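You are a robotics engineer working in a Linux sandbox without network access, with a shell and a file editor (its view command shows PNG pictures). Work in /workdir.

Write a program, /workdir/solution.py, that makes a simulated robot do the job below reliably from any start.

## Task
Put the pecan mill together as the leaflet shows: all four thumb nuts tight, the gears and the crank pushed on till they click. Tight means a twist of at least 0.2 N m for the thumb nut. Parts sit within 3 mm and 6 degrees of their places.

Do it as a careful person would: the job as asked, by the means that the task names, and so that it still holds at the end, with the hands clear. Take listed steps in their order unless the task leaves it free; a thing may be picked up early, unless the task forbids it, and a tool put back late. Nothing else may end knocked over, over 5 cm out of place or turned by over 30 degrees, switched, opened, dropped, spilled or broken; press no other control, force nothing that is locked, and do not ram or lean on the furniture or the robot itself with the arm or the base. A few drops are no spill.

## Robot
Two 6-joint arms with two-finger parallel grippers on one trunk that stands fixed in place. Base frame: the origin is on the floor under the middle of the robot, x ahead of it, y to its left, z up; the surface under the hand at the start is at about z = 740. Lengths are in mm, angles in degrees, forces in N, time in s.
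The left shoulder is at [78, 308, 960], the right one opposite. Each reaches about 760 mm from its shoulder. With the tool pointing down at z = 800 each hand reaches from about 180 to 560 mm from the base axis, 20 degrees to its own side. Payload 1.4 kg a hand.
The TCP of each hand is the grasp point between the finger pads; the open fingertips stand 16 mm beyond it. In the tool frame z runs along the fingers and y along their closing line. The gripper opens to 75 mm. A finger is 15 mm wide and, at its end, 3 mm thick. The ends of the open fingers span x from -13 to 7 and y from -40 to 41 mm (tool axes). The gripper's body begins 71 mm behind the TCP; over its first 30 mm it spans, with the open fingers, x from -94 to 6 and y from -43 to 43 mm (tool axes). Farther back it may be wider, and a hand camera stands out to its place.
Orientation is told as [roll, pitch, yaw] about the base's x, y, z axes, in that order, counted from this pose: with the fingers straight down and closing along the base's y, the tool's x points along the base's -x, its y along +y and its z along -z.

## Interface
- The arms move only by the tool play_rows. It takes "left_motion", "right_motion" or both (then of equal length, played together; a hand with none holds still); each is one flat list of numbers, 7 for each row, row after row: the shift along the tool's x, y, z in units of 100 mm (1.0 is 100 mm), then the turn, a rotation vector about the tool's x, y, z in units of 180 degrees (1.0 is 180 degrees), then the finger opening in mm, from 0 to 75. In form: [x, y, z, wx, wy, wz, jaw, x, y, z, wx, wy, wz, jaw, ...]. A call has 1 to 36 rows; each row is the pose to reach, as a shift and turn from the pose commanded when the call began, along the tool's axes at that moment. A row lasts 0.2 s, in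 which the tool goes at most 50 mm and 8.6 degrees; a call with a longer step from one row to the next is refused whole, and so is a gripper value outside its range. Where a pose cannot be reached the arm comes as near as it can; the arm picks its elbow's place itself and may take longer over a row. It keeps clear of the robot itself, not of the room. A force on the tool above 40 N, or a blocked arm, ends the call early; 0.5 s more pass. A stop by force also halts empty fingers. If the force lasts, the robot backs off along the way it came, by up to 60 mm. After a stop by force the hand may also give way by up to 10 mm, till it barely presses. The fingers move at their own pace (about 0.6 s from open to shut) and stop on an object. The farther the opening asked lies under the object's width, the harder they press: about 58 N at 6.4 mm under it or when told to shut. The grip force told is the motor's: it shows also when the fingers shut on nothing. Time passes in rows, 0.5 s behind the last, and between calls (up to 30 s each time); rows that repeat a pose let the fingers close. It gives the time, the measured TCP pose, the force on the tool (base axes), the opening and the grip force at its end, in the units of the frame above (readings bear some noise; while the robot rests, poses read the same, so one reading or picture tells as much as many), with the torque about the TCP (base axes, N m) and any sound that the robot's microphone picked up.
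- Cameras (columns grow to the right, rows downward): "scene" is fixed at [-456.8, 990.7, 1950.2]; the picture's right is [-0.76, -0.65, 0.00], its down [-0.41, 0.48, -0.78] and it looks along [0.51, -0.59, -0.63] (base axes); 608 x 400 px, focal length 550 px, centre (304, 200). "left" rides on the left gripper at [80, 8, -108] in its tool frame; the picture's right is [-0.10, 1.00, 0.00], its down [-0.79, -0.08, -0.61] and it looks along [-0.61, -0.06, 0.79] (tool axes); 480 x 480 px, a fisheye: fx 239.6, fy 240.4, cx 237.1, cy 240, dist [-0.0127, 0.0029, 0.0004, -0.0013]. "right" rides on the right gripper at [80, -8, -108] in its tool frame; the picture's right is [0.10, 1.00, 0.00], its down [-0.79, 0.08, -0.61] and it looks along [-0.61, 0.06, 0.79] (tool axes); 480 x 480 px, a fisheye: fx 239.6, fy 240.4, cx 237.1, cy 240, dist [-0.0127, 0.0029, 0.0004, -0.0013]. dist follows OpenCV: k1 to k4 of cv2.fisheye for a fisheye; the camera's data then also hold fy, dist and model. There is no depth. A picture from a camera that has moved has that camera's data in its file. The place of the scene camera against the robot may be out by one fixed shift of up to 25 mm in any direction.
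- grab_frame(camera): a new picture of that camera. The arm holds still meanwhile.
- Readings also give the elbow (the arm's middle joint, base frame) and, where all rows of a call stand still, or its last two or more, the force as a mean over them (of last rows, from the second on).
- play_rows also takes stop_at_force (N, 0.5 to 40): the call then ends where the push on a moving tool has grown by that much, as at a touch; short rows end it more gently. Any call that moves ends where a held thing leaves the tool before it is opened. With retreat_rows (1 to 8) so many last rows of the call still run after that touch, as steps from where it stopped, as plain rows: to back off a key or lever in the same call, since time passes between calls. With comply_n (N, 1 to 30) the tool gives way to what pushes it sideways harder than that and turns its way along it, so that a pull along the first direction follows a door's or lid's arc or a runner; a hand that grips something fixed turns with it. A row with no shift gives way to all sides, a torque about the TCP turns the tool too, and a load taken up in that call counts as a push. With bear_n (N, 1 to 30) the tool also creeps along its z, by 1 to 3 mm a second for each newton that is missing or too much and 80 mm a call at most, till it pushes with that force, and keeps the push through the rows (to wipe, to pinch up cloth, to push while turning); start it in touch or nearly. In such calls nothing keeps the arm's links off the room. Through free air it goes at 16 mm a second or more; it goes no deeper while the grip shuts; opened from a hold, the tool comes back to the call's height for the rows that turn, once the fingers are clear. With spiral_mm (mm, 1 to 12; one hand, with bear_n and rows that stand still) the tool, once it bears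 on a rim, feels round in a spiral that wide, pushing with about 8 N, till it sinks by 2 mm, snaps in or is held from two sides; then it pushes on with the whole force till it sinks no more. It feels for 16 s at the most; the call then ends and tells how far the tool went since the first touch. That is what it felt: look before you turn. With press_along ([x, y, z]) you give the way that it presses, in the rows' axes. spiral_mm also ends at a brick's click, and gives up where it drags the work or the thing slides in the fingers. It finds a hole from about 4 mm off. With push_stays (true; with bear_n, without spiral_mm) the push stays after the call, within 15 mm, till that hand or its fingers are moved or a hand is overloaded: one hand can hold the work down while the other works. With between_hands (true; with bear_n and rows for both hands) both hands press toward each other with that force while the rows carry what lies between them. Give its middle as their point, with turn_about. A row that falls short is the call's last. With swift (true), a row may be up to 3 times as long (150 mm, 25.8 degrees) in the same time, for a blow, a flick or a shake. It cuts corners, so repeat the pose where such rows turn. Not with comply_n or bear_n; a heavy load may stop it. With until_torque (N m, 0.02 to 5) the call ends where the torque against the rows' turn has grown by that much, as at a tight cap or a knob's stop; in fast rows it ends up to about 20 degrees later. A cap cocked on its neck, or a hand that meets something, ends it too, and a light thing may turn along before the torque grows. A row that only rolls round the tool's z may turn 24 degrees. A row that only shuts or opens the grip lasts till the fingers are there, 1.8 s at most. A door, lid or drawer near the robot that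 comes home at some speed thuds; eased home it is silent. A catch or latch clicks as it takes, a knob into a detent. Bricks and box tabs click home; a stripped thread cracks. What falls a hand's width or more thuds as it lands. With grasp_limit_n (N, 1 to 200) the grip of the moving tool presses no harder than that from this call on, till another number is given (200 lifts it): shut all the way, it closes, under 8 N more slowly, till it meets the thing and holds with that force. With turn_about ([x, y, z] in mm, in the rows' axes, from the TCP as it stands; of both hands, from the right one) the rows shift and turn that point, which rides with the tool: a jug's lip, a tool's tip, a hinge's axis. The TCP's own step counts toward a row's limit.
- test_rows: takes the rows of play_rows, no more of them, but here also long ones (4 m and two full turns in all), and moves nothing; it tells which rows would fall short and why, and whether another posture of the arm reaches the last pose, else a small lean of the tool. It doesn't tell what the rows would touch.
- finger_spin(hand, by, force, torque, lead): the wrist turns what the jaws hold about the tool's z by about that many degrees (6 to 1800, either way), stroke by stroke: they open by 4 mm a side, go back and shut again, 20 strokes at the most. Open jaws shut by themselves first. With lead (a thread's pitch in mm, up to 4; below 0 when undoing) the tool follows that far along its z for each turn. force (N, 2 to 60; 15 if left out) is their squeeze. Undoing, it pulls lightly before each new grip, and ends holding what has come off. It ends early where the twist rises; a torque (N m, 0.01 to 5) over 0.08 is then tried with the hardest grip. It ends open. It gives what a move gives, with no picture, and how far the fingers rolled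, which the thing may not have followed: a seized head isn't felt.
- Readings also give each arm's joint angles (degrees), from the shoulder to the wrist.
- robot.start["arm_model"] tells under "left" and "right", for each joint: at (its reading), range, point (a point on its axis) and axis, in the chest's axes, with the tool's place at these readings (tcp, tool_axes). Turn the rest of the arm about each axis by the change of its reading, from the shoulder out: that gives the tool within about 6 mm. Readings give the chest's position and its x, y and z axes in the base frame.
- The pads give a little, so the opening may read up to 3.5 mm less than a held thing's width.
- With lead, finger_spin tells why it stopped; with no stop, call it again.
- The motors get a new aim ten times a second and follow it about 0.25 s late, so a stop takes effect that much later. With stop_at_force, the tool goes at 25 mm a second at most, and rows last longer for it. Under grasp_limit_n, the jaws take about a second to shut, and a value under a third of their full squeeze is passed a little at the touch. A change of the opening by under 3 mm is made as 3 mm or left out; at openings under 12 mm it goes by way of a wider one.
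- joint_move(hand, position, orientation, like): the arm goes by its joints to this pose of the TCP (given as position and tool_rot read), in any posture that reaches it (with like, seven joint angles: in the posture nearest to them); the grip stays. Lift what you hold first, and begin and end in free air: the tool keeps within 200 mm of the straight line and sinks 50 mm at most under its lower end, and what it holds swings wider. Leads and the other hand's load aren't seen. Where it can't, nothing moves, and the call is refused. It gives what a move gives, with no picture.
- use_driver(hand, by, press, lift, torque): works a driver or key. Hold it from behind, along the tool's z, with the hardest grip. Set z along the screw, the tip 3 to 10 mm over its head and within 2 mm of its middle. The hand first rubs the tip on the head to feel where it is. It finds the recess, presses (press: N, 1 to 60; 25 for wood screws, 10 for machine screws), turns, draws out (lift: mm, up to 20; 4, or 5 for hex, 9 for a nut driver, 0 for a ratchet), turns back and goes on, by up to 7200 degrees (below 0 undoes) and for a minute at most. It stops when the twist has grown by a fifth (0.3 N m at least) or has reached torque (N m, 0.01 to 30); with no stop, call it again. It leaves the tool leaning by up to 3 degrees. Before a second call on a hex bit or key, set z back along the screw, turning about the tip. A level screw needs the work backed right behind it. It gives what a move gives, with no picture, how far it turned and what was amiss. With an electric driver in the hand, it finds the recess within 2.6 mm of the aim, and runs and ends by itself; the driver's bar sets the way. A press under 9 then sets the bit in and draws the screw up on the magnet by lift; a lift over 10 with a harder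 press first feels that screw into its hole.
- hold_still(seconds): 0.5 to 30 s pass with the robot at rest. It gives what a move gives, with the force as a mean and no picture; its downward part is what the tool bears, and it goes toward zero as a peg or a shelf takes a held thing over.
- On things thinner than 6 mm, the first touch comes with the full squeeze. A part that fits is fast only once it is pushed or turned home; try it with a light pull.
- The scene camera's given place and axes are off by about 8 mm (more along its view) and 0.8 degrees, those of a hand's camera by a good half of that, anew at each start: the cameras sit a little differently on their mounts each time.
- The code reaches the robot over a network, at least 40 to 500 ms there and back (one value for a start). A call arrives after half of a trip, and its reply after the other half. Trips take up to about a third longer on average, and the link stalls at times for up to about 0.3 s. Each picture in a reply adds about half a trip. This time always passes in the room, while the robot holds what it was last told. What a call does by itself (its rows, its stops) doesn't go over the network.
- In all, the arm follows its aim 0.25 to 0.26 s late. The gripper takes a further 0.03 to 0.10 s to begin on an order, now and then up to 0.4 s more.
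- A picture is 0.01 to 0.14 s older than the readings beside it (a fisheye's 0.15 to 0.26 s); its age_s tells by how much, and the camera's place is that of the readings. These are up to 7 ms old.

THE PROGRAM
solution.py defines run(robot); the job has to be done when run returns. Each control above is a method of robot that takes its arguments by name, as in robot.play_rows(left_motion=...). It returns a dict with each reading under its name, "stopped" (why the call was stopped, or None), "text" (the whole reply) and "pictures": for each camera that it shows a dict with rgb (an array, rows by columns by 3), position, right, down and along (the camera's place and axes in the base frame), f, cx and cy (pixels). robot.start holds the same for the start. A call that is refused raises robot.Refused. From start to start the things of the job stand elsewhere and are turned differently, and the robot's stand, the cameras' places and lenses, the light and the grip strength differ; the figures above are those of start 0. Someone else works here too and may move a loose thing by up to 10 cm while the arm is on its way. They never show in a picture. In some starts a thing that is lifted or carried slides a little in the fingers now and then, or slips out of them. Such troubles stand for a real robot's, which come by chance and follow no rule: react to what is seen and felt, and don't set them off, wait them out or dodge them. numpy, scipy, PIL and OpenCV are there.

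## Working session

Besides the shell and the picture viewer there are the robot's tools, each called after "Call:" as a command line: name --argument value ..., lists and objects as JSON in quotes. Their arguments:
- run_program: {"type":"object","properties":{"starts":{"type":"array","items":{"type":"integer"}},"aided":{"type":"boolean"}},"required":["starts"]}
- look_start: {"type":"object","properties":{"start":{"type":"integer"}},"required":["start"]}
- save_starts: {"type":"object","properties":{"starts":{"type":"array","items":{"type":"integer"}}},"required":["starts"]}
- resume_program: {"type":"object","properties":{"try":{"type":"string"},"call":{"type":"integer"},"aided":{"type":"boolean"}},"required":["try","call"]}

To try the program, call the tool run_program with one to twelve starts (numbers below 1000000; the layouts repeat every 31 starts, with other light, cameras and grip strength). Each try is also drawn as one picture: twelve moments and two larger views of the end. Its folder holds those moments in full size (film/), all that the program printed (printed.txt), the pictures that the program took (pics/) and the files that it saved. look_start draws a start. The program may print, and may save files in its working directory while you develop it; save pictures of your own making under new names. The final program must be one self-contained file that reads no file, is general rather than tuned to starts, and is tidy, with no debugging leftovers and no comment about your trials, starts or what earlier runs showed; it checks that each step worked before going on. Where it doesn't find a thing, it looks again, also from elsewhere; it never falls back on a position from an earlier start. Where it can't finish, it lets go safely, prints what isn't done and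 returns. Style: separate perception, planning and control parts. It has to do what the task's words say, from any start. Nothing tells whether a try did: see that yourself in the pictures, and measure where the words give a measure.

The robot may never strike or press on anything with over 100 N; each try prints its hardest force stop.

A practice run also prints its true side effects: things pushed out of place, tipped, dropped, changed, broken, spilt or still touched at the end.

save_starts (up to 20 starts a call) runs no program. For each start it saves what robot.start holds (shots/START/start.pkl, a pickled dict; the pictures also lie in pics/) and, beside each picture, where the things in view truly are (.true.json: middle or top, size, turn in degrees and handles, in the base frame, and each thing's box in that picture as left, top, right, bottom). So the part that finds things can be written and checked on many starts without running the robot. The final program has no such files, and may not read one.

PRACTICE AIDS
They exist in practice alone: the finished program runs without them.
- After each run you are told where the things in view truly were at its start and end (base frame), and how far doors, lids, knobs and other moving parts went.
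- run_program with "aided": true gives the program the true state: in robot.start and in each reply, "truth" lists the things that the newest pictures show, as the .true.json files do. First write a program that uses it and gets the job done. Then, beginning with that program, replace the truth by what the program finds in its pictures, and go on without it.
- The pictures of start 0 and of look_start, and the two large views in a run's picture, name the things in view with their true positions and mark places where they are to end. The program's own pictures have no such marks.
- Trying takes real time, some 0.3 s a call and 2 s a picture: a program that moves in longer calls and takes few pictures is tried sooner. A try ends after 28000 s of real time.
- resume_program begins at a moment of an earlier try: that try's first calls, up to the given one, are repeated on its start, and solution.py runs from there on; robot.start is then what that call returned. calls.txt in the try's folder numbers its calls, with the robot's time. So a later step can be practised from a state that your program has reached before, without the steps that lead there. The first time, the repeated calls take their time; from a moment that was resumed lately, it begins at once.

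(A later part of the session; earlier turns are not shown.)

```bash
cd /workdir && cat src/64_handling.py src/48_bench.py
```

```text
# ---------------------------------------------------------------- control: picking up, laying down, handing over

EMPTY = 0.6  # fingers that shut farther hold nothing
SURE = 0.78  # the match at which a part counts as seen where it is expected


def has_hold(hand, width):
    return max(EMPTY, width - 5.5) < hand.width < width + 3.5


def check_hold(hand, view):
    """Measures how a part sits in the fingers. True if it has slid in them; trouble if there is no telling how."""
    hold = hand.hold
    if hand.width < EMPTY:
        raise Trouble(f"the {hold.kind.name} is no longer in the {hand.name} hand")
    tool, match, slid = sight_held(view, hold.kind, hold.taken, hold.doubt, [0.75, *hold.matches][-1])
    log("  held", round(match, 2), "SLID" * slid, pose_step(inv(hold.taken) @ tool), "w", hand.width)  #D
    if slid or match < 0.5: note(view, f"held {match:.2f}", (hold.kind.shape, inv(tool @ hand.arm.mount), [view.hand]))  #D
    hold.matches.append(match)
    unlike = match < max(0.24, 0.55 * max(hold.matches)) * 0.75 ** hold.part.put_back
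    may_lean = slid and hold.kind.small and len(hold.matches) > 1 and hold.part.put_back < 3
    hold.lost = unlike or may_lean or not has_hold(hand, hold.grip.width)
    if hold.lost:
        raise Trouble(f"the {hold.kind.name} sits askew in the {hand.name} hand")
    hold.grip = hold.grip._replace(tool=tool)
    if slid:
        hold.taken, hold.doubt = tool, 2.0
    return slid


def close_in(shop, pick, doubt, sure, screens=()):
    """Brings the open fingers up to a part, looking twice on the way. Gives the pose at which they are to shut."""
    hand, part, planned = shop.hand(pick.arm), pick.part, pick.part.place
    relative = inv(planned) @ pick.place @ pick.grip.tool
    approach, things = -55 * (planned @ relative)[:3, 2], shop.bench.things(part) + list(screens)
    shop.go(hand, shift(*approach) @ planned @ relative, pick.jaw)
    for last in (False, True):
        view = hand.look()
        seen, match = sight_part(view, part.kind, part.place, things, doubt + shop.calibration.doubt(view, part.place))
        log("  see", part.kind.name, round(match, 2), pose_step(inv(part.place) @ seen))  #D
        if match < (0.8 * sure if last else sure):
            raise PartAstray(part)
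        part.place = grounded(part.kind, seen)
        if part in shop.bench.loose and gap(planned, seen)[0] > 12:
            raise Trouble(f"the {part.kind.name} lies a little elsewhere")
        if not last:
            hand.glide(shift(*0.27 * approach) @ seen @ relative, pace=8)
    return seen @ relative


def venture(shop, pick):
    """Closes in on a lying part and notes the attempt. A poorer match will do for one that has been looked for again."""
    part, sure = pick.part, SURE * 0.85 ** min(pick.part.strikes, 2)
    part.tried.append(pick.place @ pick.grip.tool)
    return close_in(shop, pick, part.doubt, sure)


def feel_down(shop, pick, tool, relative):
    """Lowers the open fingers round a small part till they touch it or the bench, and gives the pose at which they are to shut.

    A picture tells in which direction the part lies, and the touch how far off. The touch may shift the part.
    """
    hand, kind, place, jaw = shop.hand(pick.arm), pick.part.kind, tool @ inv(relative), pick.grip.width + 10
    room, ray = headroom(kind, tool @ inv(pick.grip.tool), tool, jaw), unit((place - hand.tool @ hand.arm.mount)[:3, 3])
    if room is None:
        return tool
    hand.arrive(shift(z=8 - room) @ tool, -4 * Z, 1.5)
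    hand.glide(shift(z=-5 - room) @ tool, pace=1.5, force=-1.2 * Z, jaw=jaw)
    higher = (hand.tool - tool)[2, 3] + room + 0.5
    log("  touch", room, round(higher, 1), (hand.tool - tool)[:2, 3], ray)  #D
    place = shift(*higher * ray[:2] * ray[2] / (ray[2] ** 2 + 0.12), higher) @ place
    hand.glide(shift(z=7) @ hand.tool, pace=3)
    seen, match = sight_part(hand.look(), kind, place, shop.bench.things(pick.part), bench_doubt(place, 4, 0.4, 2, 1))
    log("  see again", round(match, 2), (seen - place)[:3, 3])  #D
    tool = (seen if match > 0.7 else place) @ relative
    hand.arrive(tool, -5 * Z, 1.2)
    return tool


def seize(hand, pick, tool):
    """Shuts the fingers on a part if they have come round it. Gives by how much they miss their pose."""
    if gap(hand.tool, tool)[0] > 2.5:
        hand.glide(tool, pace=3)
    if gap(hand.tool, tool)[0] > 2.5 and not pick.part.kind.small:
        hand.arrive(tool, 8 * tool[:3, 2], 1.5)
    if np.all(abs(pose_step(inv(tool) @ hand.tool)[:3]) < (5, 7, 9)):
        there = hand.tool
        hand.grip(0)
        for _ in range(2):
            if hand.width > pick.grip.width + 3.5:  # the fingertips have met something wider beyond the spot
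                log("  too wide", hand.width, pose_step(inv(tool) @ there))  #D
                hand.grip(pick.jaw)
                hand.glide(there @ shift(z=-4), pace=2)
                there, tool = hand.tool, tool @ shift(z=-2)
                hand.grip(0)
        log("  shut", pose_step(inv(tool) @ there), "w", hand.width)  #D
        if has_hold(hand, pick.grip.width):
            return pose_step(inv(tool) @ there)
    log("  missed", pose_step(inv(tool) @ hand.tool))  #D
    hand.grip(pick.jaw)
    hand.withdraw(55)
    raise Trouble(f"the fingers have missed the {pick.part.kind.name}")


def take(shop, pick):
    """Picks a part up from the bench."""
    log("take", pick.part.kind.name, pick.part.place[:3, 3].round(), pick.arm.side, "cost", round(pick.cost, 1), "jaw", pick.jaw, "z", (pick.place @ pick.grip.tool)[:3, 2])  #D
    hand, part = shop.call(pick.arm), pick.part
    relative = inv(part.place) @ pick.place @ pick.grip.tool
    tool = venture(shop, pick)
    if part.kind.small:
        tool = feel_down(shop, pick, tool, relative)
    hand.hold = Hold(hand.arm, part, pick.grip, seize(hand, pick, tool))
    shop.bench.loose.remove(part)
    shop.bench.handled.add(part.kind)
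    hand.glide(shift(z=40) @ hand.arm.tool(hand.goal), pace=6)
    check_hold(hand, hand.look())
    part.tried.pop()
    return hand


def let_go(hand, slack=SEAT_SLACK + 2):
    """Opens the fingers where they are, without a jerk."""
    width, hand.hold = max(hand.hold.grip.width, hand.width), None
    hand.relax()
    hand.grip(min(OPEN, width + slack))


def lay_down(shop, hand, place):
    log("lay", hand.hold.kind.name, place[:3, 3].round())  #D
    hold = hand.hold
    shop.go(hand, shift(z=40) @ place @ hold.grip.tool)
    if check_hold(hand, hand.look()):
        raise Trouble(f"the {hold.kind.name} has slid in the fingers")
    hand.glide(shift(z=4) @ place @ hold.grip.tool)
    hand.glide(shift(z=-1) @ place @ hold.grip.tool, pace=1.5, force=-1.2 * Z)
    log("  down", pose_step(inv(place) @ hand.tool @ inv(hold.grip.tool)))  #D
    let_go(hand, PICK_SLACK)
    hold.part.place = place
    shop.bench.loose.append(hold.part)
    hand.withdraw(55)


def hand_over(shop, giver, put):
    log("hand over", giver.hold.kind.name, "to grip", put.taker.grip.width)  #D
    shop.go(giver, put.place @ giver.hold.grip.tool)
    if check_hold(giver, giver.look()):
        raise Trouble(f"the {giver.hold.kind.name} has slid in the fingers")
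    taker, offered = shop.other(giver), Part(giver.hold.kind, giver.tool @ inv(giver.hold.grip.tool))
    pick = put.taker._replace(part=offered, place=offered.place @ inv(put.place) @ put.taker.place)
    tool = close_in(shop, pick, spread(3, 3, 3, 2, 2, 2), 0.55, [(hand_shape(round(giver.width)), giver.tool)])
    taker.hold = Hold(taker.arm, giver.hold.part, pick.grip, seize(taker, pick, tool))
    taker.hold.doubt = 2.0
    taker.relax()
    let_go(giver, 8)
    giver.withdraw()
    shop.park(giver)
    check_hold(taker, taker.look())


def holder(shop):
    return next((hand for hand in shop.hands if hand.hold), None)


def set_aside(shop, hand, mill, kept_free):
    """Lays a held part down where it is out of the way."""
    put = plan_aside(shop.arms, shop.bench, [hand.hold], mill, kept_free, -1.0)
    if not put.hold:
        raise Trouble(f"there is no room for the {hand.hold.kind.name}")
    lay_down(shop, hand, put.place)


def put_back(shop, hand):
    """Lays a part down by touch, however it sits in the fingers: where it was if that can be. Then it is looked for."""
    hold, bench = hand.hold, shop.bench
    log("put back", hold.kind.name)  #D
    hold.grip, hold.lost = hold.meant, True
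    homes = hold.part.place @ hold.kind.turns
    strains = bench_strains(hand.arm, [hold.grip], homes, bench.obstacles(), least=-3.0)[0]
    home = homes[strains.argmin()]
    if strains.min() == np.inf or not has_hold(hand, hold.grip.width):
        put = plan_aside(shop.arms, bench, [hold], bench.mill, footprint((LANE, bench.mill)), -3.0)
        home = put.place if put.hold else home if strains.min() < np.inf else plan_drop(hold, bench)
        if home is None:
            raise Trouble(f"there is no room for the {hold.kind.name}")
    shop.go(hand, shift(z=45) @ home @ hold.grip.tool)
    for height in range(36, -10, -9):
        hand.glide(tool := shift(z=height) @ home @ hold.grip.tool, pace=3)
        if (hand.tool - tool)[2, 3] > 8:
            break
    let_go(hand, PICK_SLACK + 6)
    hand.withdraw(55)
    shop.search([home[:3, 3]])
    for part in bench.loose:
        if part.kind is hold.kind:
            part.put_back = hold.part.put_back + 1


def move_aside(shop, part, mill, kept_free):
    """Moves a loose part out of the way, if a hand can. The mill is to stand at a place."""
    for clutter in (shop.bench.clutter, []):
        holds = any_picks(shop.arms, part, shop.bench.obstacles(part) + clutter)
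        put = plan_aside(shop.arms, shop.bench, holds, mill, kept_free) if holds else NO_PUT
        if put.hold:
            set_aside(shop, take(shop, put.hold), mill, kept_free)
            return True
    return False


def regrasp(shop, hand, seat):
    bench = shop.bench
    bench.spurned.append((hand.arm, hand.hold.meant))
    onward = onward_costs(shop.arms, seat, bench)
    for clutter in (bench.clutter, []):
        put = plan_regrasp(shop.arms, bench, [hand.hold], onward, bench.obstacles() + clutter, -1.0)
        if put.hold:
            return hand_over(shop, hand, put) if put.taker else lay_down(shop, hand, put.place)
    raise Trouble(f"the {seat.kind.name} cannot be taken anew")


def rake_in(shop, part):
    """Draws a part that no hand can take over the bench, with shut fingers on its top. False if that cannot be either."""
    rake = plan_rake(shop.arms, shop.bench, part)
    if rake:
        log("rake", part.kind.name, part.place[:3, 3].round(), rake.arm.side, round(rake.cost, 1), rake.step, "z", rake.tool[:3, 2])  #D
        hand, grip = shop.call(rake.arm), Grip(inv(part.place) @ shift(z=RAKE_HOVER) @ rake.tool, 0, 0)
        above = venture(shop, Pick(0, rake.arm, grip, part, part.place, 0))
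        hand.arrive(above, -6 * Z, 2)
        hand.glide(shift(z=-RAKE_HOVER - 8) @ above, pace=1.5, force=-1.2 * Z)
        tool = shift(z=(hand.tool - above)[2, 3]) @ above
        log("  rake down", round((hand.tool - above)[2, 3] + RAKE_HOVER, 1))  #D
        hand.lean(tool, -2.2 * Z)
        hand.glide(shift(*rake.step) @ tool, pace=2, force=-2.2 * Z + unit(rake.step))
        log("  raked", (hand.tool - tool)[:3, 3])  #D
        hand.glide(shift(*rake.step + 30 * Z) @ tool)
        hand.withdraw(30)
        shop.bench.loose.remove(part)
        shop.search([part.place[:3, 3] + 0.7 * rake.step])
    return bool(rake)


def make_way(shop, seat):
    """Does something about a part that no hand can bring to its seat."""
    bench = shop.bench
    parts = [part for part in bench.loose if part.kind is seat.kind]
    if seat_costs(shop.arms, seat, bench.mill, bench.obstacles(*bench.loose))[:, seat.kind.handy | (seat.kind is CRANK)].min() == np.inf:
        raise OutOfReach(f"no hand reaches the {seat.kind.name}'s place")
    blocker = find_blocker(shop.arms, bench, seat)
    near = [(Shape([barrel(110, (0, 1))]), upright(part.place)) for part in parts]
    kept_free = np.any([footprint(thing) for thing in near + [(LANE, bench.mill)]], axis=0)
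    part = parts[shop.chance.integers(len(parts))]
    if blocker and move_aside(shop, blocker, bench.mill, kept_free):
        return
    if any_picks(shop.arms, part, bench.obstacles(part)):
        raise OutOfReach(f"no hand can bring the {seat.kind.name} to its place")
    if part.strikes > 3 and (part in hemmed_in(shop.arms, bench) or part.strikes > 5 and gap(part.place, bench.mill)[0] < 200):
        part.tried.clear()
        raise OutOfReach(f"the mill keeps the hands from the {seat.kind.name}")
    if not rake_in(shop, part):
        part.tried.append(part.place)
        raise PartAstray(part)


def fetch(shop, seat):
    """Gets a part into a hand with a grip that can seat it. Gives the hand, and the part's place in the mill's axes."""
    bench, regrasps = shop.bench, 0
    for _ in range(12):
        hand = holder(shop)
        if hand and hand.hold.kind is not seat.kind:
            set_aside(shop, hand, bench.mill, footprint((LANE, bench.mill)))
        elif hand:
            stop = best_stop(hand.hold, seat, bench)
            if stop is not None:
                return hand, stop
            if (regrasps := regrasps + 1) > 3:
                break
            regrasp(shop, hand, seat)
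        elif not any(part.kind is seat.kind for part in bench.loose):
            shop.search([])
            if not any(part.kind is seat.kind for part in bench.loose):
                raise Trouble(f"the {seat.kind.name} is not to be found")
        elif pick := plan_fetch(shop.arms, bench, seat):
            take(shop, pick)
        else:
            make_way(shop, seat)
    raise OutOfReach(f"no good grip on the {seat.kind.name} is to be had")
# ---------------------------------------------------------------- planning: what is known of the bench

CELLS = bench_grid(CELL)[:, :, 0, :2]


def cell_of(points):
    index = np.round((points[..., :2] - CELLS[0, 0]) / CELL).astype(int)
    return tuple(np.clip(index[..., k], 0, CELLS.shape[k] - 1) for k in (0, 1))


def footprint(*things):
    """The cells within the convex outline of shapes at their places."""
    rows, columns = cell_of(np.vstack([apply(place, shape.corners) for shape, place in things]))
    return cv2.fillConvexPoly(np.zeros(CELLS.shape[:2], np.uint8), cv2.convexHull(np.int32(np.c_[columns, rows])), 1) > 0


def opened(cells, size):
    return cv2.morphologyEx(np.uint8(cells), cv2.MORPH_OPEN, np.ones((size, size))) > 0


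class Clutter:
    """Whatever else stands on the bench, as an obstacle. Wide things are taken to rise away from the robot."""

    def __init__(self, covered):
        height = np.float32(opened(covered, 9))[::2, ::2]
        for row in range(1, len(height)):
            height[row] *= min(1, row) * np.minimum(height[row - 1] + 4 * CELL, 270)
        levels = np.arange(1, 330, 2 * CELL)
        self.distance = np.float16(2 * CELL * distance_transform_edt(height[..., None] < levels) - CELL)
        self.corners = np.array([[*CELLS[0, 0], TABLE], [*CELLS[-1, -1], TABLE + 270]])

    def depth(self, points):
        rows, columns = cell_of(points)
        levels = np.clip(np.round((points[:, 2] - TABLE) / (2 * CELL)).astype(int), 0, self.distance.shape[2] - 1)
        return self.distance[rows // 2, columns // 2, levels]


def grounded(kind, place):
    """A measured place of a part, raised if it has the part sunk in the bench."""
    return shift(z=max(0.0, TABLE - apply(place, kind.shape.corners)[:, 2].min())) @ place


class Part:
    def __init__(self, kind, place, tried=()):
        self.kind, self.place = kind, grounded(kind, place)
        self.tried = tried  # tool poses at which a part of its kind has not been taken well
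        self.put_back = 0  # how often it has been laid down again for want of a sure hold

    @property
    def doubt(self):
        return bench_doubt(self.place, 6, self.kind.lift, 4)

    @property
    def strikes(self):
        return sum(gap(tool, self.place)[0] < 70 for tool in self.tried)

    def shunned(self, tools):
        """What some tool poses cost for being like those that have been tried."""
        return sum(4 * (np.add(*gap(tool, tools)) < 22) for tool in self.tried)


class Bench:
    """The mill's place, the places of its seated parts in its axes, the loose parts, and what else takes up room."""

    def __init__(self, mill):
        self.mill, self.seated, self.turned, self.loose, self.cradles = mill, {}, {}, [], []
        self.fixed, self.shunned = [], []  # parts that cannot be moved aside, and places of the mill that have not served
        self.spurned, self.handled = [], set()  # arms and grips that have not served, and kinds that may have fallen
        self.tried = defaultdict(list)
        self.covered, self.top, self.clutter = np.zeros(CELLS.shape[:2], bool), np.zeros(CELLS.shape[:2], bool), []

    def add(self, kind, place):
        self.loose.append(Part(kind, place, self.tried[kind]))
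        if kind in ROLLERS and place[2, 3] > TABLE + 23.5:
            self.cradles.append((CRADLE, flat_pose(*place[:2, 3], heading(place[:3, 1]) - 90, place[2, 3])))
            self.match_rollers()

    def match_rollers(self):
        """Rollers that share a cradle point the same way, which the silver one's long shaft shows best."""
        pair = [part for kind in ROLLERS for part in self.loose if part.kind is kind and part.place[2, 3] > TABLE + 23.5]
        if len(pair) == 2 and pair[0].place[:3, 1] @ pair[1].place[:3, 1] < -0.9:
            pair[0].place = pair[0].place @ spin(Z, 180)

    def lacking(self, *held):
        """How many parts of each kind are not accounted for."""
        known = [thing.kind for thing in [*self.loose, *self.seated, *held]]
        return {kind: count - known.count(kind) for kind, count in KIT.items() if count > known.count(kind)}

    def things(self, *without):
        """Shapes with their places, but for some loose parts or seats."""
        return ([(FRAME, self.mill)] + self.cradles
                + [(seat.kind.shape, self.mill @ place) for seat, place in self.seated.items() if seat not in without]
                + [(part.kind.shape, part.place) for part in self.loose if part not in without])

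    def obstacles(self, *without):
        return [(ROBOT, np.eye(4))] + self.things(*without)

    def chart(self, bare):
        """Takes note of the cells that do not look bare. Between and behind the known things there surely is bench."""
        things = self.things()
        self.top |= footprint(*things, *[(shape, shift(150, 100 * i) @ place) for shape, place in things for i in SIGNS])
        self.covered = opened(~bare, 2)
        self.clutter = [(Clutter(self.covered & ~footprint(*things)), np.eye(4))]

    def room(self, without=(), kept_free=False):
        """For each cell the distance to the nearest thing; the bench is taken to end just beyond its sure part."""
        taken = self.covered | kept_free | (distance_transform_edt(~self.top) > 12 / CELL)
        for thing in self.things(*without):
            taken |= footprint(thing)
        return CELL * distance_transform_edt(~taken)
```

```bash
cd /workdir && ls runs | tail -15; grep -v "^ *File\|^    " runs/046_start186/log.txt | head -120 | cut -c1-220
```

```text
045_start176
045_start177
045_start178
046_start179
046_start180
046_start181
046_start182
046_start183
046_start184
046_start185
046_start186
046_start187
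046_start188
046_start189
046_start190
  152 stock [509.4 -2.6] -92 lacking [catch box] [[-1.1 -0.3 -0.7 5.0 -0.5 4.2 0.2 1.2 1.3 1.2 -0.3 0.1 -0.1 -0.2] [1.9 -1.4 -0.8 1.4 2.6 -2.1 0.3 1.6 0.9 -0.6 -0.1 -0.2 -0.2 0.0]]
  229 search 0 33 [[catch box [336.0 107.0 740.0] 1.24]] doubtful []
  229 STEP 1 standing the frame within reach calls 75 cpu 36
  229 shove [390.0 -125.0] -150 16 [thumb nut black gear]
  229 take thumb nut [342.0 -35.0 740.0] 1 cost 1.5 jaw 40 z [-0.0 -0.0 -1.0]
  261   see thumb nut 1.12 [-1.1 -0.3 0.0 -0.0 0.1 -0.0]
  263   see thumb nut 1.08 [-0.4 -0.1 -0.0 0.0 0.1 0.0]
  268   touch 5.5 1.3 [-1.6 1.6] [-0.4 -0.3 -0.9]
  270   see again 1.04 [-1.6 1.4 -0.0]
  276   shut [-0.9 0.4 -1.0 -0.1 -0.0 0.1] w 24.8
  278   held 0.76  [1.8 0.0 -0.3 0.3 -0.5 0.0] w 24.8
  278 lay thumb nut [268.0 60.0 740.0]
  283   held 0.76  [1.8 -0.1 -0.3 -0.9 -0.6 -0.0] w 24.8
  287   down [-0.3 0.1 2.0 -0.0 -0.1 0.2]
  293 take black gear [304.0 -135.0 740.0] 1 cost 1.2 jaw 34 z [0.0 -0.5 -0.9]
  298   see black gear 1.23 [-1.7 -0.7 0.0 -0.0 0.1 0.0]
  301   see black gear 1.22 [-0.2 -1.5 -0.1 0.0 -0.0 0.2]
  307   touch 1.0 1.7 [-0.1 0.9] [-0.1 -0.8 -0.6]
  309   see again 1.14 [1.9 -1.8 0.0]
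  313   shut [-0.6 -0.2 -0.9 -0.1 0.2 -0.3] w 18.4
  316   held 0.43  [-0.4 0.2 -1.2 0.9 -0.6 -0.8] w 18.4
  316 lay black gear [424.0 144.0 740.0]
  324   held 0.46  [-0.4 0.0 -1.2 1.1 -0.3 -0.8] w 18.3
  328   down [-0.7 -0.8 1.5 -0.2 0.3 0.1]
  334 drag -1 6 16 16 to [390.0 -125.0] -150
  346   anchor right [0.0 0.0 0.0 0.0 0.0 0.0] [-1.2 -1.1 -0.2 2.1 1.8 -1.0]
  346   mill right 0.72 [-4.4 -1.9 1.9 -0.3 0.3 0.4]
  351 TROUBLE the fingers have missed the mill @stand_mill>drag>grasp_mill
  355 shove [390.0 -125.0] -150 16 []
  355 drag -1 6 16 16 to [390.0 -125.0] -150
  367   anchor right [0.0 0.0 0.0 0.0 0.0 0.0] [-1.3 1.3 -0.2 0.2 2.7 -1.0]
  367   mill right 0.69 [-4.8 -1.9 3.5 -0.2 0.4 0.5]
  372 TROUBLE the fingers have missed the mill @stand_mill>drag>grasp_mill
  375 shove [390.0 -125.0] -150 16 []
  375 drag -1 6 16 16 to [390.0 -125.0] -150
  387   anchor right [0.0 0.0 0.0 0.0 0.0 0.0] [-1.4 1.4 -0.1 0.1 2.5 -1.0]
  387   mill right 0.7 [-5.0 -1.9 3.7 -0.2 0.5 0.4]
  392 TROUBLE the fingers have missed the mill @stand_mill>drag>grasp_mill
  396 shove [390.0 -125.0] -150 16 []
  396 drag -1 6 16 16 to [390.0 -125.0] -150
  407   anchor right [0.0 0.0 0.0 0.0 0.0 0.0] [-1.2 1.1 0.5 -0.1 2.9 -0.8]
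  407   mill right 0.7 [-4.9 -2.0 3.3 -0.3 0.5 0.5]
  412 TROUBLE the fingers have missed the mill @stand_mill>drag>grasp_mill
  416 shove [390.0 -125.0] -150 16 []
  416 drag -1 6 16 16 to [390.0 -125.0] -150
  427   anchor right [0.0 0.0 0.0 0.0 0.0 0.0] [-1.4 1.2 0.2 -0.2 2.6 -1.0]
  427   mill right 0.68 [-5.1 -1.8 3.6 -0.2 0.4 0.4]
  432 TROUBLE the fingers have missed the mill @stand_mill>drag>grasp_mill
  435 shove [390.0 -125.0] -150 16 []
  435 drag -1 6 16 16 to [390.0 -125.0] -150
  449   anchor right [0.0 0.0 0.0 0.0 0.0 0.0] [-1.3 1.6 -0.3 0.2 2.6 -1.1]
  449   mill right 0.69 [-5.2 -1.9 3.5 -0.2 0.5 0.5]
  455 TROUBLE the fingers have missed the mill @stand_mill>drag>grasp_mill
  458 shove [390.0 -125.0] -150 16 []
  458 drag -1 6 16 16 to [390.0 -125.0] -150
  473   anchor right [0.0 0.0 0.0 0.0 0.0 0.0] [-1.4 1.6 -0.7 0.9 2.3 -1.1]
  473   mill right 0.69 [-5.2 -1.5 3.6 -0.2 0.5 0.5]
  478 TROUBLE the fingers have missed the mill @stand_mill>drag>grasp_mill
  481 shove [390.0 -125.0] -150 16 []
  481 drag -1 6 16 16 to [390.0 -125.0] -150
  496   anchor right [0.0 0.0 0.0 0.0 0.0 0.0] [-1.2 1.0 0.4 0.0 2.7 -0.8]
  496   mill right 0.69 [-4.9 -1.9 3.7 -0.2 0.4 0.5]
  502 TROUBLE the fingers have missed the mill @stand_mill>drag>grasp_mill
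  505 shove [390.0 -125.0] -150 16 []
  505 drag -1 6 16 16 to [390.0 -125.0] -150
  520   anchor right [0.0 0.0 0.0 0.0 0.0 0.0] [-1.3 1.0 0.4 -0.1 2.5 -1.0]
  520   mill right 0.69 [-4.8 -2.2 3.5 -0.2 0.4 0.4]
  525 TROUBLE the fingers have missed the mill @stand_mill>drag>grasp_mill
  529 shove [390.0 -125.0] -150 16 []
  529 drag -1 6 16 16 to [390.0 -125.0] -150
  543   anchor right [0.0 0.0 0.0 0.0 0.0 0.0] [-1.3 1.4 -0.1 0.1 2.7 -1.1]
  543   mill right 0.69 [-5.3 -2.1 3.7 -0.2 0.5 0.4]
  548 TROUBLE the fingers have missed the mill @stand_mill>drag>grasp_mill
  551 shove [390.0 -125.0] -150 16 []
  551 drag -1 6 16 16 to [390.0 -125.0] -150
  566   anchor right [0.0 0.0 0.0 0.0 0.0 0.0] [-1.3 1.6 -0.2 -0.0 2.9 -0.9]
  566   mill right 0.7 [-5.3 -2.1 3.6 -0.2 0.5 0.4]
  572 TROUBLE the fingers have missed the mill @stand_mill>drag>grasp_mill
  575 shove [390.0 -125.0] -150 16 []
  575 drag -1 6 16 16 to [390.0 -125.0] -150
  589   anchor right [0.0 0.0 0.0 0.0 0.0 0.0] [-1.2 0.9 0.7 -0.3 2.7 -1.0]
  589   mill right 0.68 [-5.2 -1.9 3.7 -0.2 0.5 0.4]
  595 TROUBLE the fingers have missed the mill @stand_mill>drag>grasp_mill
  595 FAILED standing the frame within reach the fingers have missed the mill
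  595 STEP 2 putting the catch box in calls 201 cpu 180
  595 take catch box [336.0 107.0 740.0] 1 cost 4.2 jaw 17.2 z [0.1 0.2 -1.0]
  610   see catch box 1.26 [-0.3 -1.8 -0.5 -0.6 0.1 -0.2]
  613   see catch box 1.18 [1.5 -0.0 -0.6 0.7 -0.1 0.5]
  616   shut [1.0 0.7 0.5 0.2 -0.3 0.3] w 3.1
  618   held 0.61  [0.7 0.4 -1.9 0.3 0.0 -0.3] w 3.1
  618 insert catch box left z [-0.0 -0.2 -1.0]
  632   held 0.62  [-0.9 -0.1 0.6 -1.1 1.6 -0.9] w 3.1
  632   mill left 0.75 [-0.3 -0.7 -0.2 -0.1 0.2 -0.1]
  640   held 0.67  [-1.1 0.2 0.7 -1.0 1.6 -1.0] w 3.1
  640   mill left 0.73 [-2.5 0.5 0.7 -0.0 0.2 0.1]
  643   mouth [-0.9 -118.5 29.5] [TRUE [[-3.0 -118.3 31.0] 1 2 [747.0 795.0]]]
  644   in 44.3 47.0 [-0.5 -0.0 -0.7]
  646   in 39.0 41.4 [-0.7 -0.0 -0.4]
  647   in 33.4 34.6 [-1.3 -0.0 -0.1]
  649   in 26.6 28.4 [-0.9 -0.0 -0.3]
  650   in 20.4 25.6 [-1.2 -0.0 -0.4]
  656   probe 0 24.3 [-1.0 1.2 1.1]
  663   probe 3 24.5 [-1.7 1.0 -0.2]
  671   probe -3 23.6 [0.7 2.0 0.8]
  679   probe 6 24.4 [-2.3 1.1 3.2]
  686   probe 0 23.7 [-1.1 1.8 0.9]
  694   probe -6 6.9 [6.0 18.6 0.3]
  697   in -1.1 4.8 [-0.3 -0.0 3.0]
  705   probe 0 -16.9 [1.1 21.7 6.6]
  707   in -3 -3.9 [-1.6 0.0 3.4]
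  712   mill left 0.73 [-2.7 0.3 0.6 0.1 -0.1 0.2]
  712   confirm catch box 1.14 [0.0 1.4 0.4 -2.2 -0.9 -0.4] [TRUE [[0.0 -62.1 30.0] 1 0 [748.0 792.0]]]
  712 STEP 3 sliding the catch box home calls 247 cpu 183
  720 push right [0.8 -0.0 -0.6] 0.5
  729   mill right 0.64 [-2.5 2.5 5.5 1.3 0.2 -1.6]
  729   confirm catch box 1.68 [0.5 -42.7 3.8 2.5 0.6 2.5] [TRUE [[0.0 -62.1 30.0] 1 0 [748.0 792.0]]]
  739   pushed -0.4
  739 STEP 4 putting the white bearing in calls 255 cpu 183
  739 TROUBLE no hand reaches the white bearing's place @put_in>fetch>make_way
  741 shove [420.0 -100.0] -45 13 []
```

```bash
cd /workdir && cat src/45_kit.py; grep -n "FRAME" -A22 src/25_parts.py | head -70
```

```text
# ---------------------------------------------------------------- planning: how parts are held and where they go

Grip = namedtuple("Grip", "tool width cost")
Rest = namedtuple("Rest", "place period")  # a part's place over a spot of the bench, and the turn that leaves it alike
SPINS = np.array([spin(Z, a) for a in range(0, 360, 15)])
FINGER_PADS = ((-3, 0, 0), (-1, 0, 8))


def carried(poses, balls):
    """The balls at each of the poses."""
    centres = balls[:, :3] @ poses[..., :3, :3].swapaxes(-1, -2) + poses[..., None, :3, 3]
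    return np.concatenate([centres, np.broadcast_to(balls[:, 3:], centres.shape[:-1] + (1,))], axis=-1)


def pinches(spot, closing, width, pads=FINGER_PADS, cost=0.0, either_way=False):
    """Grips with the pads on a spot of a part, closing along an axis, the fingers coming from all round it."""
    y = unit(closing)
    x = unit(np.cross(y, Z if abs(y[2]) < 0.9 else X))
    base = pose(spot, np.c_[x, y, np.cross(x, y)])
    return [Grip(base @ spin(Z, flip) @ spin(Y, angle) @ shift(*np.negative(pad)), width, cost + pad[2] / 16)
            for flip in ((0, 180) if either_way else (0,)) for angle in range(0, 360, 10) for pad in pads]


class Kind:
    """A kind of part: its shape, the turns that leave it alike, the ways that it can lie, and the grips that it allows."""

    def __init__(self, name, pieces, turns, rests, grips, pass_mark, weight, pitch=2.0, lift=0.3, skew_limit=12, margin=0.3, tips=()):
        self.name, self.shape, self.turns, self.rests = name, Shape(pieces, pitch), np.array(turns), rests
        self.tumbles = [self._tipped(unit(down)) for down in tips]  # the ways that it may lie after a fall
        self.pass_mark, self.weight, self.lift, self.skew_limit = pass_mark, weight, lift, skew_limit
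        self.small = self.shape.radius < 30  # too small for a picture to tell its distance and its lean
        skin = Shape(pieces, 7.0).outline(1e4 * unit((1, 2, 3)))[0]
        self.balls = np.c_[skin, np.full(len(skin), 1.5)]
        self.grips = [grip for grip in grips if self._clears(grip, margin)]
        lying = carried(rests[0].place @ np.array([g.tool for g in self.grips]), hand_balls(40))
        self.handy = (lying[..., 2] - lying[..., 3]).min(axis=1) > 1.5  # the grips that the bench top leaves room for

    def _tipped(self, down):
        place = pose(rotation=Rotation.align_vectors([-Z, X], [down, np.cross(down, (1, 2, 3))], (1e6, 1))[0].as_matrix())
        place = place @ shift(*-self.shape.centre)
        return Rest(shift(z=-apply(place, self.shape.corners)[:, 2].min()) @ place, 360 if any(down[:2]) else self.rests[0].period)

    def _clears(self, grip, margin):
        """True if the open fingers come to a grip without touching the part."""
        ways = (carried(grip.tool @ shift(z=-back), hand_balls(grip.width + 6)) for back in (0, 7, 14, 21, 28, 36))
        return all(np.min(self.shape.depth(balls[:, :3]) - balls[:, 3]) > margin for balls in ways)


@lru_cache(maxsize=None)
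def hand_balls(jaw):
    """Balls (x, y, z, radius; tool axes) that fill the fingers, the gripper's body and its camera."""
    balls = []
    sections = np.array(FINGER[::-1])
    for z in (14, 11, 7, 3, -1, -5, -10, -15, -21, -28, -36, -46, -58):
        back, front, thick = [np.interp(z, sections[:, 0], sections[:, k]) for k in (1, 2, 3)]
        for x in np.linspace(back + thick / 2, front - thick / 2, 5):
            balls += [(x, side * (jaw + thick) / 2, z, thick / 2) for side in SIGNS]
    balls += [(x, y, -82, 17) for x in (-82, -56, -30, -5) for y in (-32, -11, 11, 32)]
    balls += [(-44, 0, z, 38) for z in (-110, -135, -166)] + [(x, 0, -110, 13) for x in (5, 20, 35, 50, 65)]
    return np.array(balls + [(80, y, -108, 22) for y in (-8, 8)])


def bearing_kind(paint, height, notched_on_top):
    grips = [g for x, cost in ((0, 0), (-8, 0.3), (8, 0.3), (-32, 2), (32, 2))
             for g in pinches((x, 0, height - 7), Y, 10, ((-3, 0, 8),), cost)]
    grips += [g for x in (-32, 32) for g in pinches((x, 0, height / 2), Z, height, ((0, 0, 12),), 2, True)]
    grips += [g for x in (-32, 0, 32) for g in pinches((x, 0, 7), Y, 10, ((-3, 0, 8),), 2.5) if g.tool[2, 2] > 0.6]
    rests = [Rest(shift(), 180), Rest(shift(y=height / 2, z=5) @ LEVEL, 360)]
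    return Kind(f"{paint} bearing", bearing_pieces(paint, height, notched_on_top), SPINS[::12], rests, grips, 0.76, 0.2,
                lift=3, skew_limit=48, tips=(X, Z))


def roller_kind(name, paint, crank_end):
    ends = [Grip(pose((dx, 0, 23.5), np.diag([-1, 1, -1])) @ spin(Z, flip), 65, 0) for flip in (0, 180) for dx in (-3, 0, 3)]
    return Kind(name, roller_pieces(paint, crank_end), [spin(Y, a) for a in range(0, 360, 6)],
                [Rest(shift(z=z), 360) for z in (29, 18)], ends + pinches((0, 0, 0), X, 36, ((-3, 0, 2),), 1), 0.63, 3.0, lift=4)


def hopper_kind():
    wall = pinches((0, -35.5, 48), (0, 0.984, 0.179), 3.2, ((-3, 0, 2),), either_way=True)
    grips = wall + [g._replace(tool=spin(Z, 90) @ g.tool) for g in wall]
    grips += [g for x, y in ((0, -44), (-79, 0)) for g in pinches((x, y, PLATE / 2), Z, PLATE, ((0, 0, 6),), 6, True)
              if g.tool[:2, 2] @ unit((x, y)) < -0.9]
    return Kind("hopper", hopper_pieces(), SPINS[::12], [Rest(shift(), 180)], grips, 0.7, 3.4, pitch=3,
                tips=(Z, (0, -4, 1), (-17, 0, 15)))


def box_kind():
    spots = [((i * 33.9, y, 34), X, cost) for i in SIGNS for y, cost in ((-22, 0), (38, 0.5))]
    spots += [((i * 17, y, 35), Y, cost) for i in SIGNS for y, cost in ((-39.4, 0.5), (56.4, 1))]
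    grips = [g for spot, closing, cost in spots for g in pinches(spot, closing, 3.2, ((-3, 0, 3),), cost, True)]
    grips += [g for g in pinches((0, -54, 22), X, 16, ((0, 0, 7),), 4, True) if g.tool[2, 2] > 0.4]
    return Kind("catch box", box_pieces(), SPINS[:1], [Rest(shift(), 360)], grips, 0.64, 0.8, pitch=3, margin=2.5, tips=(X, -X, Y, Z))


def pushed_box_kind():
    """The catch box with, for grips, the poses in which open fingers touch its front on both sides of the knob, or shut ones the knob."""
    both = [(g, -41, 47) for a in (-25, 0, 25) for g in pinches((0, 0, 18), turn(Y, a) @ X, 36, ((0, 0, 15),), abs(a) / 80, True)]
    shut = [(g, -41 - KNOB_OUT, 31) for a in range(0, 180, 30) for g in pinches((0, 0, 19), turn(Y, a) @ X, -4, ((0, 0, 15),), 1.2, True)]
    shut += [(g._replace(tool=spin(X, a) @ g.tool), -41 - KNOB_OUT, 31) for a in (20, 30)
             for g in pinches((0, 0, 19), Y, -4, ((0, 0, 15),), 1.2, True) if g.tool[2, 2] < -0.7]
    pushes = []
    for grip, front, height in both + shut:
        if grip.tool[1, 2] > 0.3 and grip.tool[2, 2] < 0:
            balls = carried(grip.tool, hand_balls(grip.width + 6))
            reach = (balls[:, 1] + balls[:, 3])[balls[:, 2] < height].max()
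            pushes.append(Grip(shift(y=front - 0.5 - reach) @ grip.tool, grip.width, grip.cost - 15 / 16))
    return Kind("catch box", box_pieces(), SPINS[:1], [Rest(shift(), 360)], pushes, 0.64, 0.0, pitch=3)


def head_on(grip, degrees=31):
    """True for a grip on a hub that can push hard along the hub's axis."""
    return grip.tool[2, 2] < -np.cos(np.radians(degrees)) and np.hypot(*grip.tool[:2, 3]) < 12


def gear_kind(paint, weight):
    grips = [g for g in pinches((0, 0, 16), Y, 20, ((-1, 0, 9), (0, 0, 11), (0, 0, 13))) if head_on(g)]
    grips += [g for g in pinches((0, 0, 4.5), Y, 42, ((0, 0, 10),), 2) if g.tool[2, 2] > 0.1]
    return Kind(f"{paint} gear", gear_pieces(paint), SPINS, [Rest(shift(), 0)], grips, 0.72, weight, tips=(Y, (0, 18, 17), Z))


def crank_kind():
    rests = [Rest(shift(y=30, z=12.3) @ spin(X, 2.8) @ spin(Y, 85 * i) @ shift(z=-20), 360) for i in SIGNS] + [Rest(shift(y=30), 360)]
    grips = [g._replace(cost=g.cost + 2 + 2 * g.tool[2, 2]) for a in range(0, 180, 45) for z in (13, 15)
             for g in pinches((0, 0, z), turn(Z, a) @ Y, 21, ((0, 0, 10),), (z - 13) / 4, True) if head_on(g, 95)]
    grips += pinches((0, -31, 2.5), Z, 4, ((0, 0, 10),), 1, True)
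    return Kind("crank", crank_pieces(), SPINS[:1], rests, grips, 0.76, 0.8, margin=1.5)


def frame_kind():
    webs = [g for i in SIGNS for y in (-20, -10, 0, 10, 20) for z in (112, 124, 137)
            for g in pinches((47 * i, y, z), X, 6, ((-3, 0, 0),), (abs(y) + z - 112) / 40, True)]
    walls = [g for x, y in STUDS for z in (115, 135) for g in pinches((x, y, z), Y, 18, ((-3, 0, 0),), 1.5, True)]
    return Kind("mill frame", frame_pieces(), SPINS[:1], [Rest(shift(), 360)], webs + walls, 0.5, 25.0, pitch=4)


def knob_grips(height, width):
    return [g for a in (0, 30, 60) for g in pinches((0, 0, height), turn(Z, a) @ Y, width)]


def guard_kind():
    grips = knob_grips(37, 13.6) + [g for g in pinches((0, 21, 2), Z, 4, ((0, 0, 9),), 2, True) if g.tool[1, 2] < -0.6]
    return Kind("finger guard", guard_pieces(), SPINS[::6], [Rest(shift(), 90)], grips, 0.76, 0.3, tips=((0, 9, 4),))


def lid_kind():
    grips = knob_grips(31, 24) + [g for g in pinches((0, 34, 10.7), Z, 4.5, ((0, 0, 9),), 2, True) if g.tool[1, 2] < -0.6]
    return Kind("hopper lid", lid_pieces(), SPINS[::6], [Rest(shift(), 90)], grips, 0.76, 0.3, tips=((0, 31, 39), Z))


def nut_kind():
    grips = pinches((0, 0, 11), Y, 26, ((0, 0, 7), (0, 0, 10)))
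    grips += [g for g in pinches((0, 0, 11), Y, 26, ((0, 0, 12),), 1) if g.tool[2, 2] > 0.5]
    return Kind("thumb nut", nut_pieces(), SPINS, [Rest(shift(), 0)], grips, 0.97, 0.1, tips=((0, 7, -10), Y, Z))


MILL, BOX, HOPPER, CRANK = frame_kind(), box_kind(), hopper_kind(), crank_kind()
WHITE, BLUE = bearing_kind("white", 25, True), bearing_kind("blue", 34.5, False)
BLACK_ROLLER, SILVER_ROLLER = roller_kind("black roller", "black", False), roller_kind("silver roller", "silver", True)
ROLLERS = BLACK_ROLLER, SILVER_ROLLER
BLACK_GEAR, BRASS_GEAR = gear_kind("black", 0.3), gear_kind("brass", 1.0)
GUARD, LID, NUT = guard_kind(), lid_kind(), nut_kind()
KIT = {BLUE: 2, BRASS_GEAR: 1, BLACK_GEAR: 1, HOPPER: 1, LID: 1, BLACK_ROLLER: 1, SILVER_ROLLER: 1, CRANK: 1, GUARD: 1, NUT: 4,
       BOX: 1, WHITE: 2}  # those that are easiest to tell come first
PLAY = {BOX: 8.0, WHITE: 7.0, BLUE: 7.0, HOPPER: 6.0, NUT: 4.5, BLACK_GEAR: 9.0, BRASS_GEAR: 9.0, CRANK: 9.0}  # mm short, yet in


class Seat:
    """A part's place in the mill's axes, the way that it comes from (up to where it is free), how far short of its
    place it stops before it is screwed or pressed home, the grips that serve, and by how much it must come from above."""

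    def __init__(self, kind, place, lead, short=0.0, serves=lambda grip: True, rise=0.0):
        self.kind, self.place, self.out, self.lead = kind, place, unit(lead), np.linalg.norm(lead) - short
        self.hover = (self.lead + 12) * self.out + rise * Z  # where the hand takes aim
        self.serves, self.serving = serves, np.array([serves(grip) for grip in kind.grips])
        self.play = PLAY.get(kind, 3.5)
        self.twist = 9.0 if kind in (BLACK_GEAR, BRASS_GEAR) else 1.5  # degrees, to and fro, where it catches
        self.stops = shift(*short * self.out) @ place @ (SPINS if kind is CRANK else kind.turns)


BOX_START = Seat(BOX, shift(0, -66, 7.5), -52 * Y, rise=16)
BOX_SEAT = Seat(BOX, shift(0, -22.3, 8), -47 * Y)
BOX_PUSH = Seat(pushed_box_kind(), BOX_SEAT.place, -52 * Y)
WHITE_SEATS = [Seat(WHITE, shift(0, y, SILL), 68 * Z) for y in (SLOT_Y, -SLOT_Y)]
ROLLER_SEATS = [Seat(kind, shift(x, 0, AXLE_Z), 45 * Z) for kind, x in zip(ROLLERS, (-AXLE_X, AXLE_X))]
BLUE_SEATS = [Seat(BLUE, shift(0, y, AXLE_Z), 43 * Z) for y in (SLOT_Y, -SLOT_Y)]
HOPPER_SEAT = Seat(HOPPER, shift(z=TOP), 28 * Z)
NUT_SEATS = [Seat(NUT, shift(x, y, TOP + PLATE + 1), 24 * Z, 7) for x, y in STUDS]
PRESS_SEATS = [Seat(BLACK_GEAR, shift(-AXLE_X, -55, AXLE_Z) @ LEVEL, -26 * Y, 3, head_on),
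               Seat(BRASS_GEAR, shift(AXLE_X, -55, AXLE_Z) @ LEVEL, -43 * Y, 3, head_on),
               Seat(CRANK, shift(AXLE_X, -75, AXLE_Z) @ LEVEL, -24 * Y, 3, lambda grip: head_on(grip, 75))]
GUARD_SEAT = Seat(GUARD, shift(z=157), 61 * Z)
LID_SEAT = Seat(LID, shift(z=202), 20 * Z)
LEAFLET = [BOX_SEAT, *WHITE_SEATS, *ROLLER_SEATS, *BLUE_SEATS, HOPPER_SEAT, *NUT_SEATS, *PRESS_SEATS, GUARD_SEAT, LID_SEAT]
108:FRAME, CRADLE = Shape(frame_pieces(), 4.0), Shape(cradle_pieces())
109-CHEST = Shape([Piece(box((60, 155), (y, y + 110), (825, 895)).corners) for y in range(-440, 440, 110)])
```

```bash
cd /workdir && cat dev/st.py dev/pics.py | head -70; grep -n "frame_pieces" -A22 src/25_parts.py | head -50; sed -n 95,112p runs/046_start186/calls.txt | cut -c1-300; ls runs/046_start186 | head -50
```

```text
# load a dev state offline:  shop=state('033_start96',2)
import sys,glob,types,os
os.chdir('/workdir')
M=types.ModuleType('solution'); sys.modules['solution']=M
src='\n'.join(open(f).read() for f in sorted(glob.glob('/workdir/src/*.py')))+open('/workdir/dev/w.py').read()
exec(compile(src,'sol','exec'),globals())
def log(*a,**k): print(*[_f(x) for x in a])
def note(*a): pass
print=_print
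def state(run,k): return _load(None,glob.glob(f'/workdir/runs/{run}*/state{k:02d}.z')[0])[0]
exec(open('/workdir/dev/st.py').read())
import json,re
from PIL import Image
def pics_of(run):
    t=[float(l.split()[1]) for l in open(f'runs/{run}/calls.txt') if l[0].isdigit() and 'grab_frame' in l]
    fs=sorted(glob.glob(f'runs/{run}/pics/*.png'),key=lambda f:int(os.path.basename(f).split('_')[0]))
    fs=[f for f in fs if not os.path.basename(f).startswith('000')]
    assert len(fs)==len(t),(len(fs),len(t))
    return [(a,f) for a,f in zip(t,fs) if 'scene' not in f]
def view_of(shop,f,width):
    p=json.load(open(f[:-4]+'.json')); p['rgb']=np.array(Image.open(f).convert('RGB'))
    return View(p,shop.hands['right' in f].arm,width)
def views_until(shop,run,t,n,width=4): return [view_of(shop,f,width) for a,f in pics_of(run) if a<t+1.2][-n:]
def view_at(shop,run,t,width): return views_until(shop,run,t,1,width)[0]
def state_at(run,t):
    k=[int(l.split()[2]) for l in open(f'runs/{run}/log.txt') if ' STEP ' in l and float(l.split()[0])<=t][-1]
    return state(run,max(k,1))
13:def frame_pieces():
14-    pieces = [box((-100, 100), (-76, 64), (2, FLOOR)), box((-40, 40), (-53, -35), (54.5, SILL)),
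15-              box((-40, 40), (35, 53), (FLOOR, SILL))]
16-    for i in SIGNS:
17-        pieces.append(box((i * 44, i * 50), (-35, 35), (FLOOR, TOP)))
18-        for j in SIGNS:
19-            pieces += [box((i * 40, i * 88), (j * 35, j * 53), (FLOOR, TOP)),
20-                       box((i * 34.7, i * 40), (j * 49.5, j * 53), (SILL, TOP)),
21-                       box((i * 34.7, i * 40), (j * 35, j * 38.5), (SILL, TOP))]
22-    return pieces + [barrel(2.7, (TOP, STUD_TOP), stud) for stud in STUDS]
23-
24-
25-def bearing_pieces(paint, height, notched_on_top):
26-    notched, plain, sense = (height, 0, -1) if notched_on_top else (0, height, 1)
27-    arcs = [circle(5.6, 0, 6, (x, notched), (0, 180 * sense))[:, :2] for x in (AXLE_X, -AXLE_X)]
28-    face = np.vstack([(-39, plain), (39, plain), (39, notched), *arcs, (-39, notched), (-39, plain)])
29-    edges = [line(np.insert(face, 1, y, axis=1)) for y in (-5, 5)]
30-    edges += [line([(x, -5, z), (x, 5, z)]) for x, z in face[:-1] if abs(z - notched) < 0.1 or z == plain]
31-    return [Piece(box((-39, 39), (-5, 5), (0, height)).corners, paint=paint)] + edges
32-
33-
34-def box_pieces():
35-    walls = [box((-35.5, 35.5), ys, (2, 44)) for ys in ((-41, -37.8), (54.8, 58))]
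--
108:FRAME, CRADLE = Shape(frame_pieces(), 4.0), Shape(cradle_pieces())
109-CHEST = Shape([Piece(box((60, 155), (y, y + 110), (825, 895)).corners) for y in range(-440, 440, 110)])
95 288.8 s play_rows
96 290.0 s play_rows
97 292.8 s play_rows
98 298.4 s play_rows
99 298.5 s grab_frame
100 300.7 s play_rows
101 300.7 s grab_frame
102 302.9 s play_rows
103 304.5 s play_rows
104 307.1 s play_rows
105 308.9 s play_rows
106 309.0 s grab_frame
107 310.5 s play_rows
108 312.2 s play_rows
109 313.4 s play_rows
110 315.6 s play_rows
111 315.6 s grab_frame
112 323.8 s play_rows
calls.txt
film
film.png
log.txt
n0261_000.jpg
n0263_001.jpg
n0270_002.jpg
n0298_003.jpg
n0301_004.jpg
n0309_005.jpg
n0316_006.jpg
n0324_007.jpg
n0346_008.jpg
n0367_009.jpg
n0387_010.jpg
n0407_011.jpg
n0427_012.jpg
n0449_013.jpg
n0473_014.jpg
n0496_015.jpg
n0520_016.jpg
n0543_017.jpg
n0566_018.jpg
n0589_019.jpg
n0610_020.jpg
n0613_021.jpg
n0632_022.jpg
n0640_023.jpg
n0712_024.jpg
n0712_025.jpg
n0729_026.jpg
n0729_027.jpg
n0758_028.jpg
n0817_029.jpg
n0830_030.jpg
n0832_031.jpg
n0844_032.jpg
n0848_033.jpg
n0848_034.jpg
n0848_035.jpg
n0848_036.jpg
n0848_037.jpg
n0848_038.jpg
n0861_039.jpg
n0904_040.jpg
n0904_041.jpg
n0919_042.jpg
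n0919_043.jpg
n0924_044.jpg
n0924_045.jpg
```

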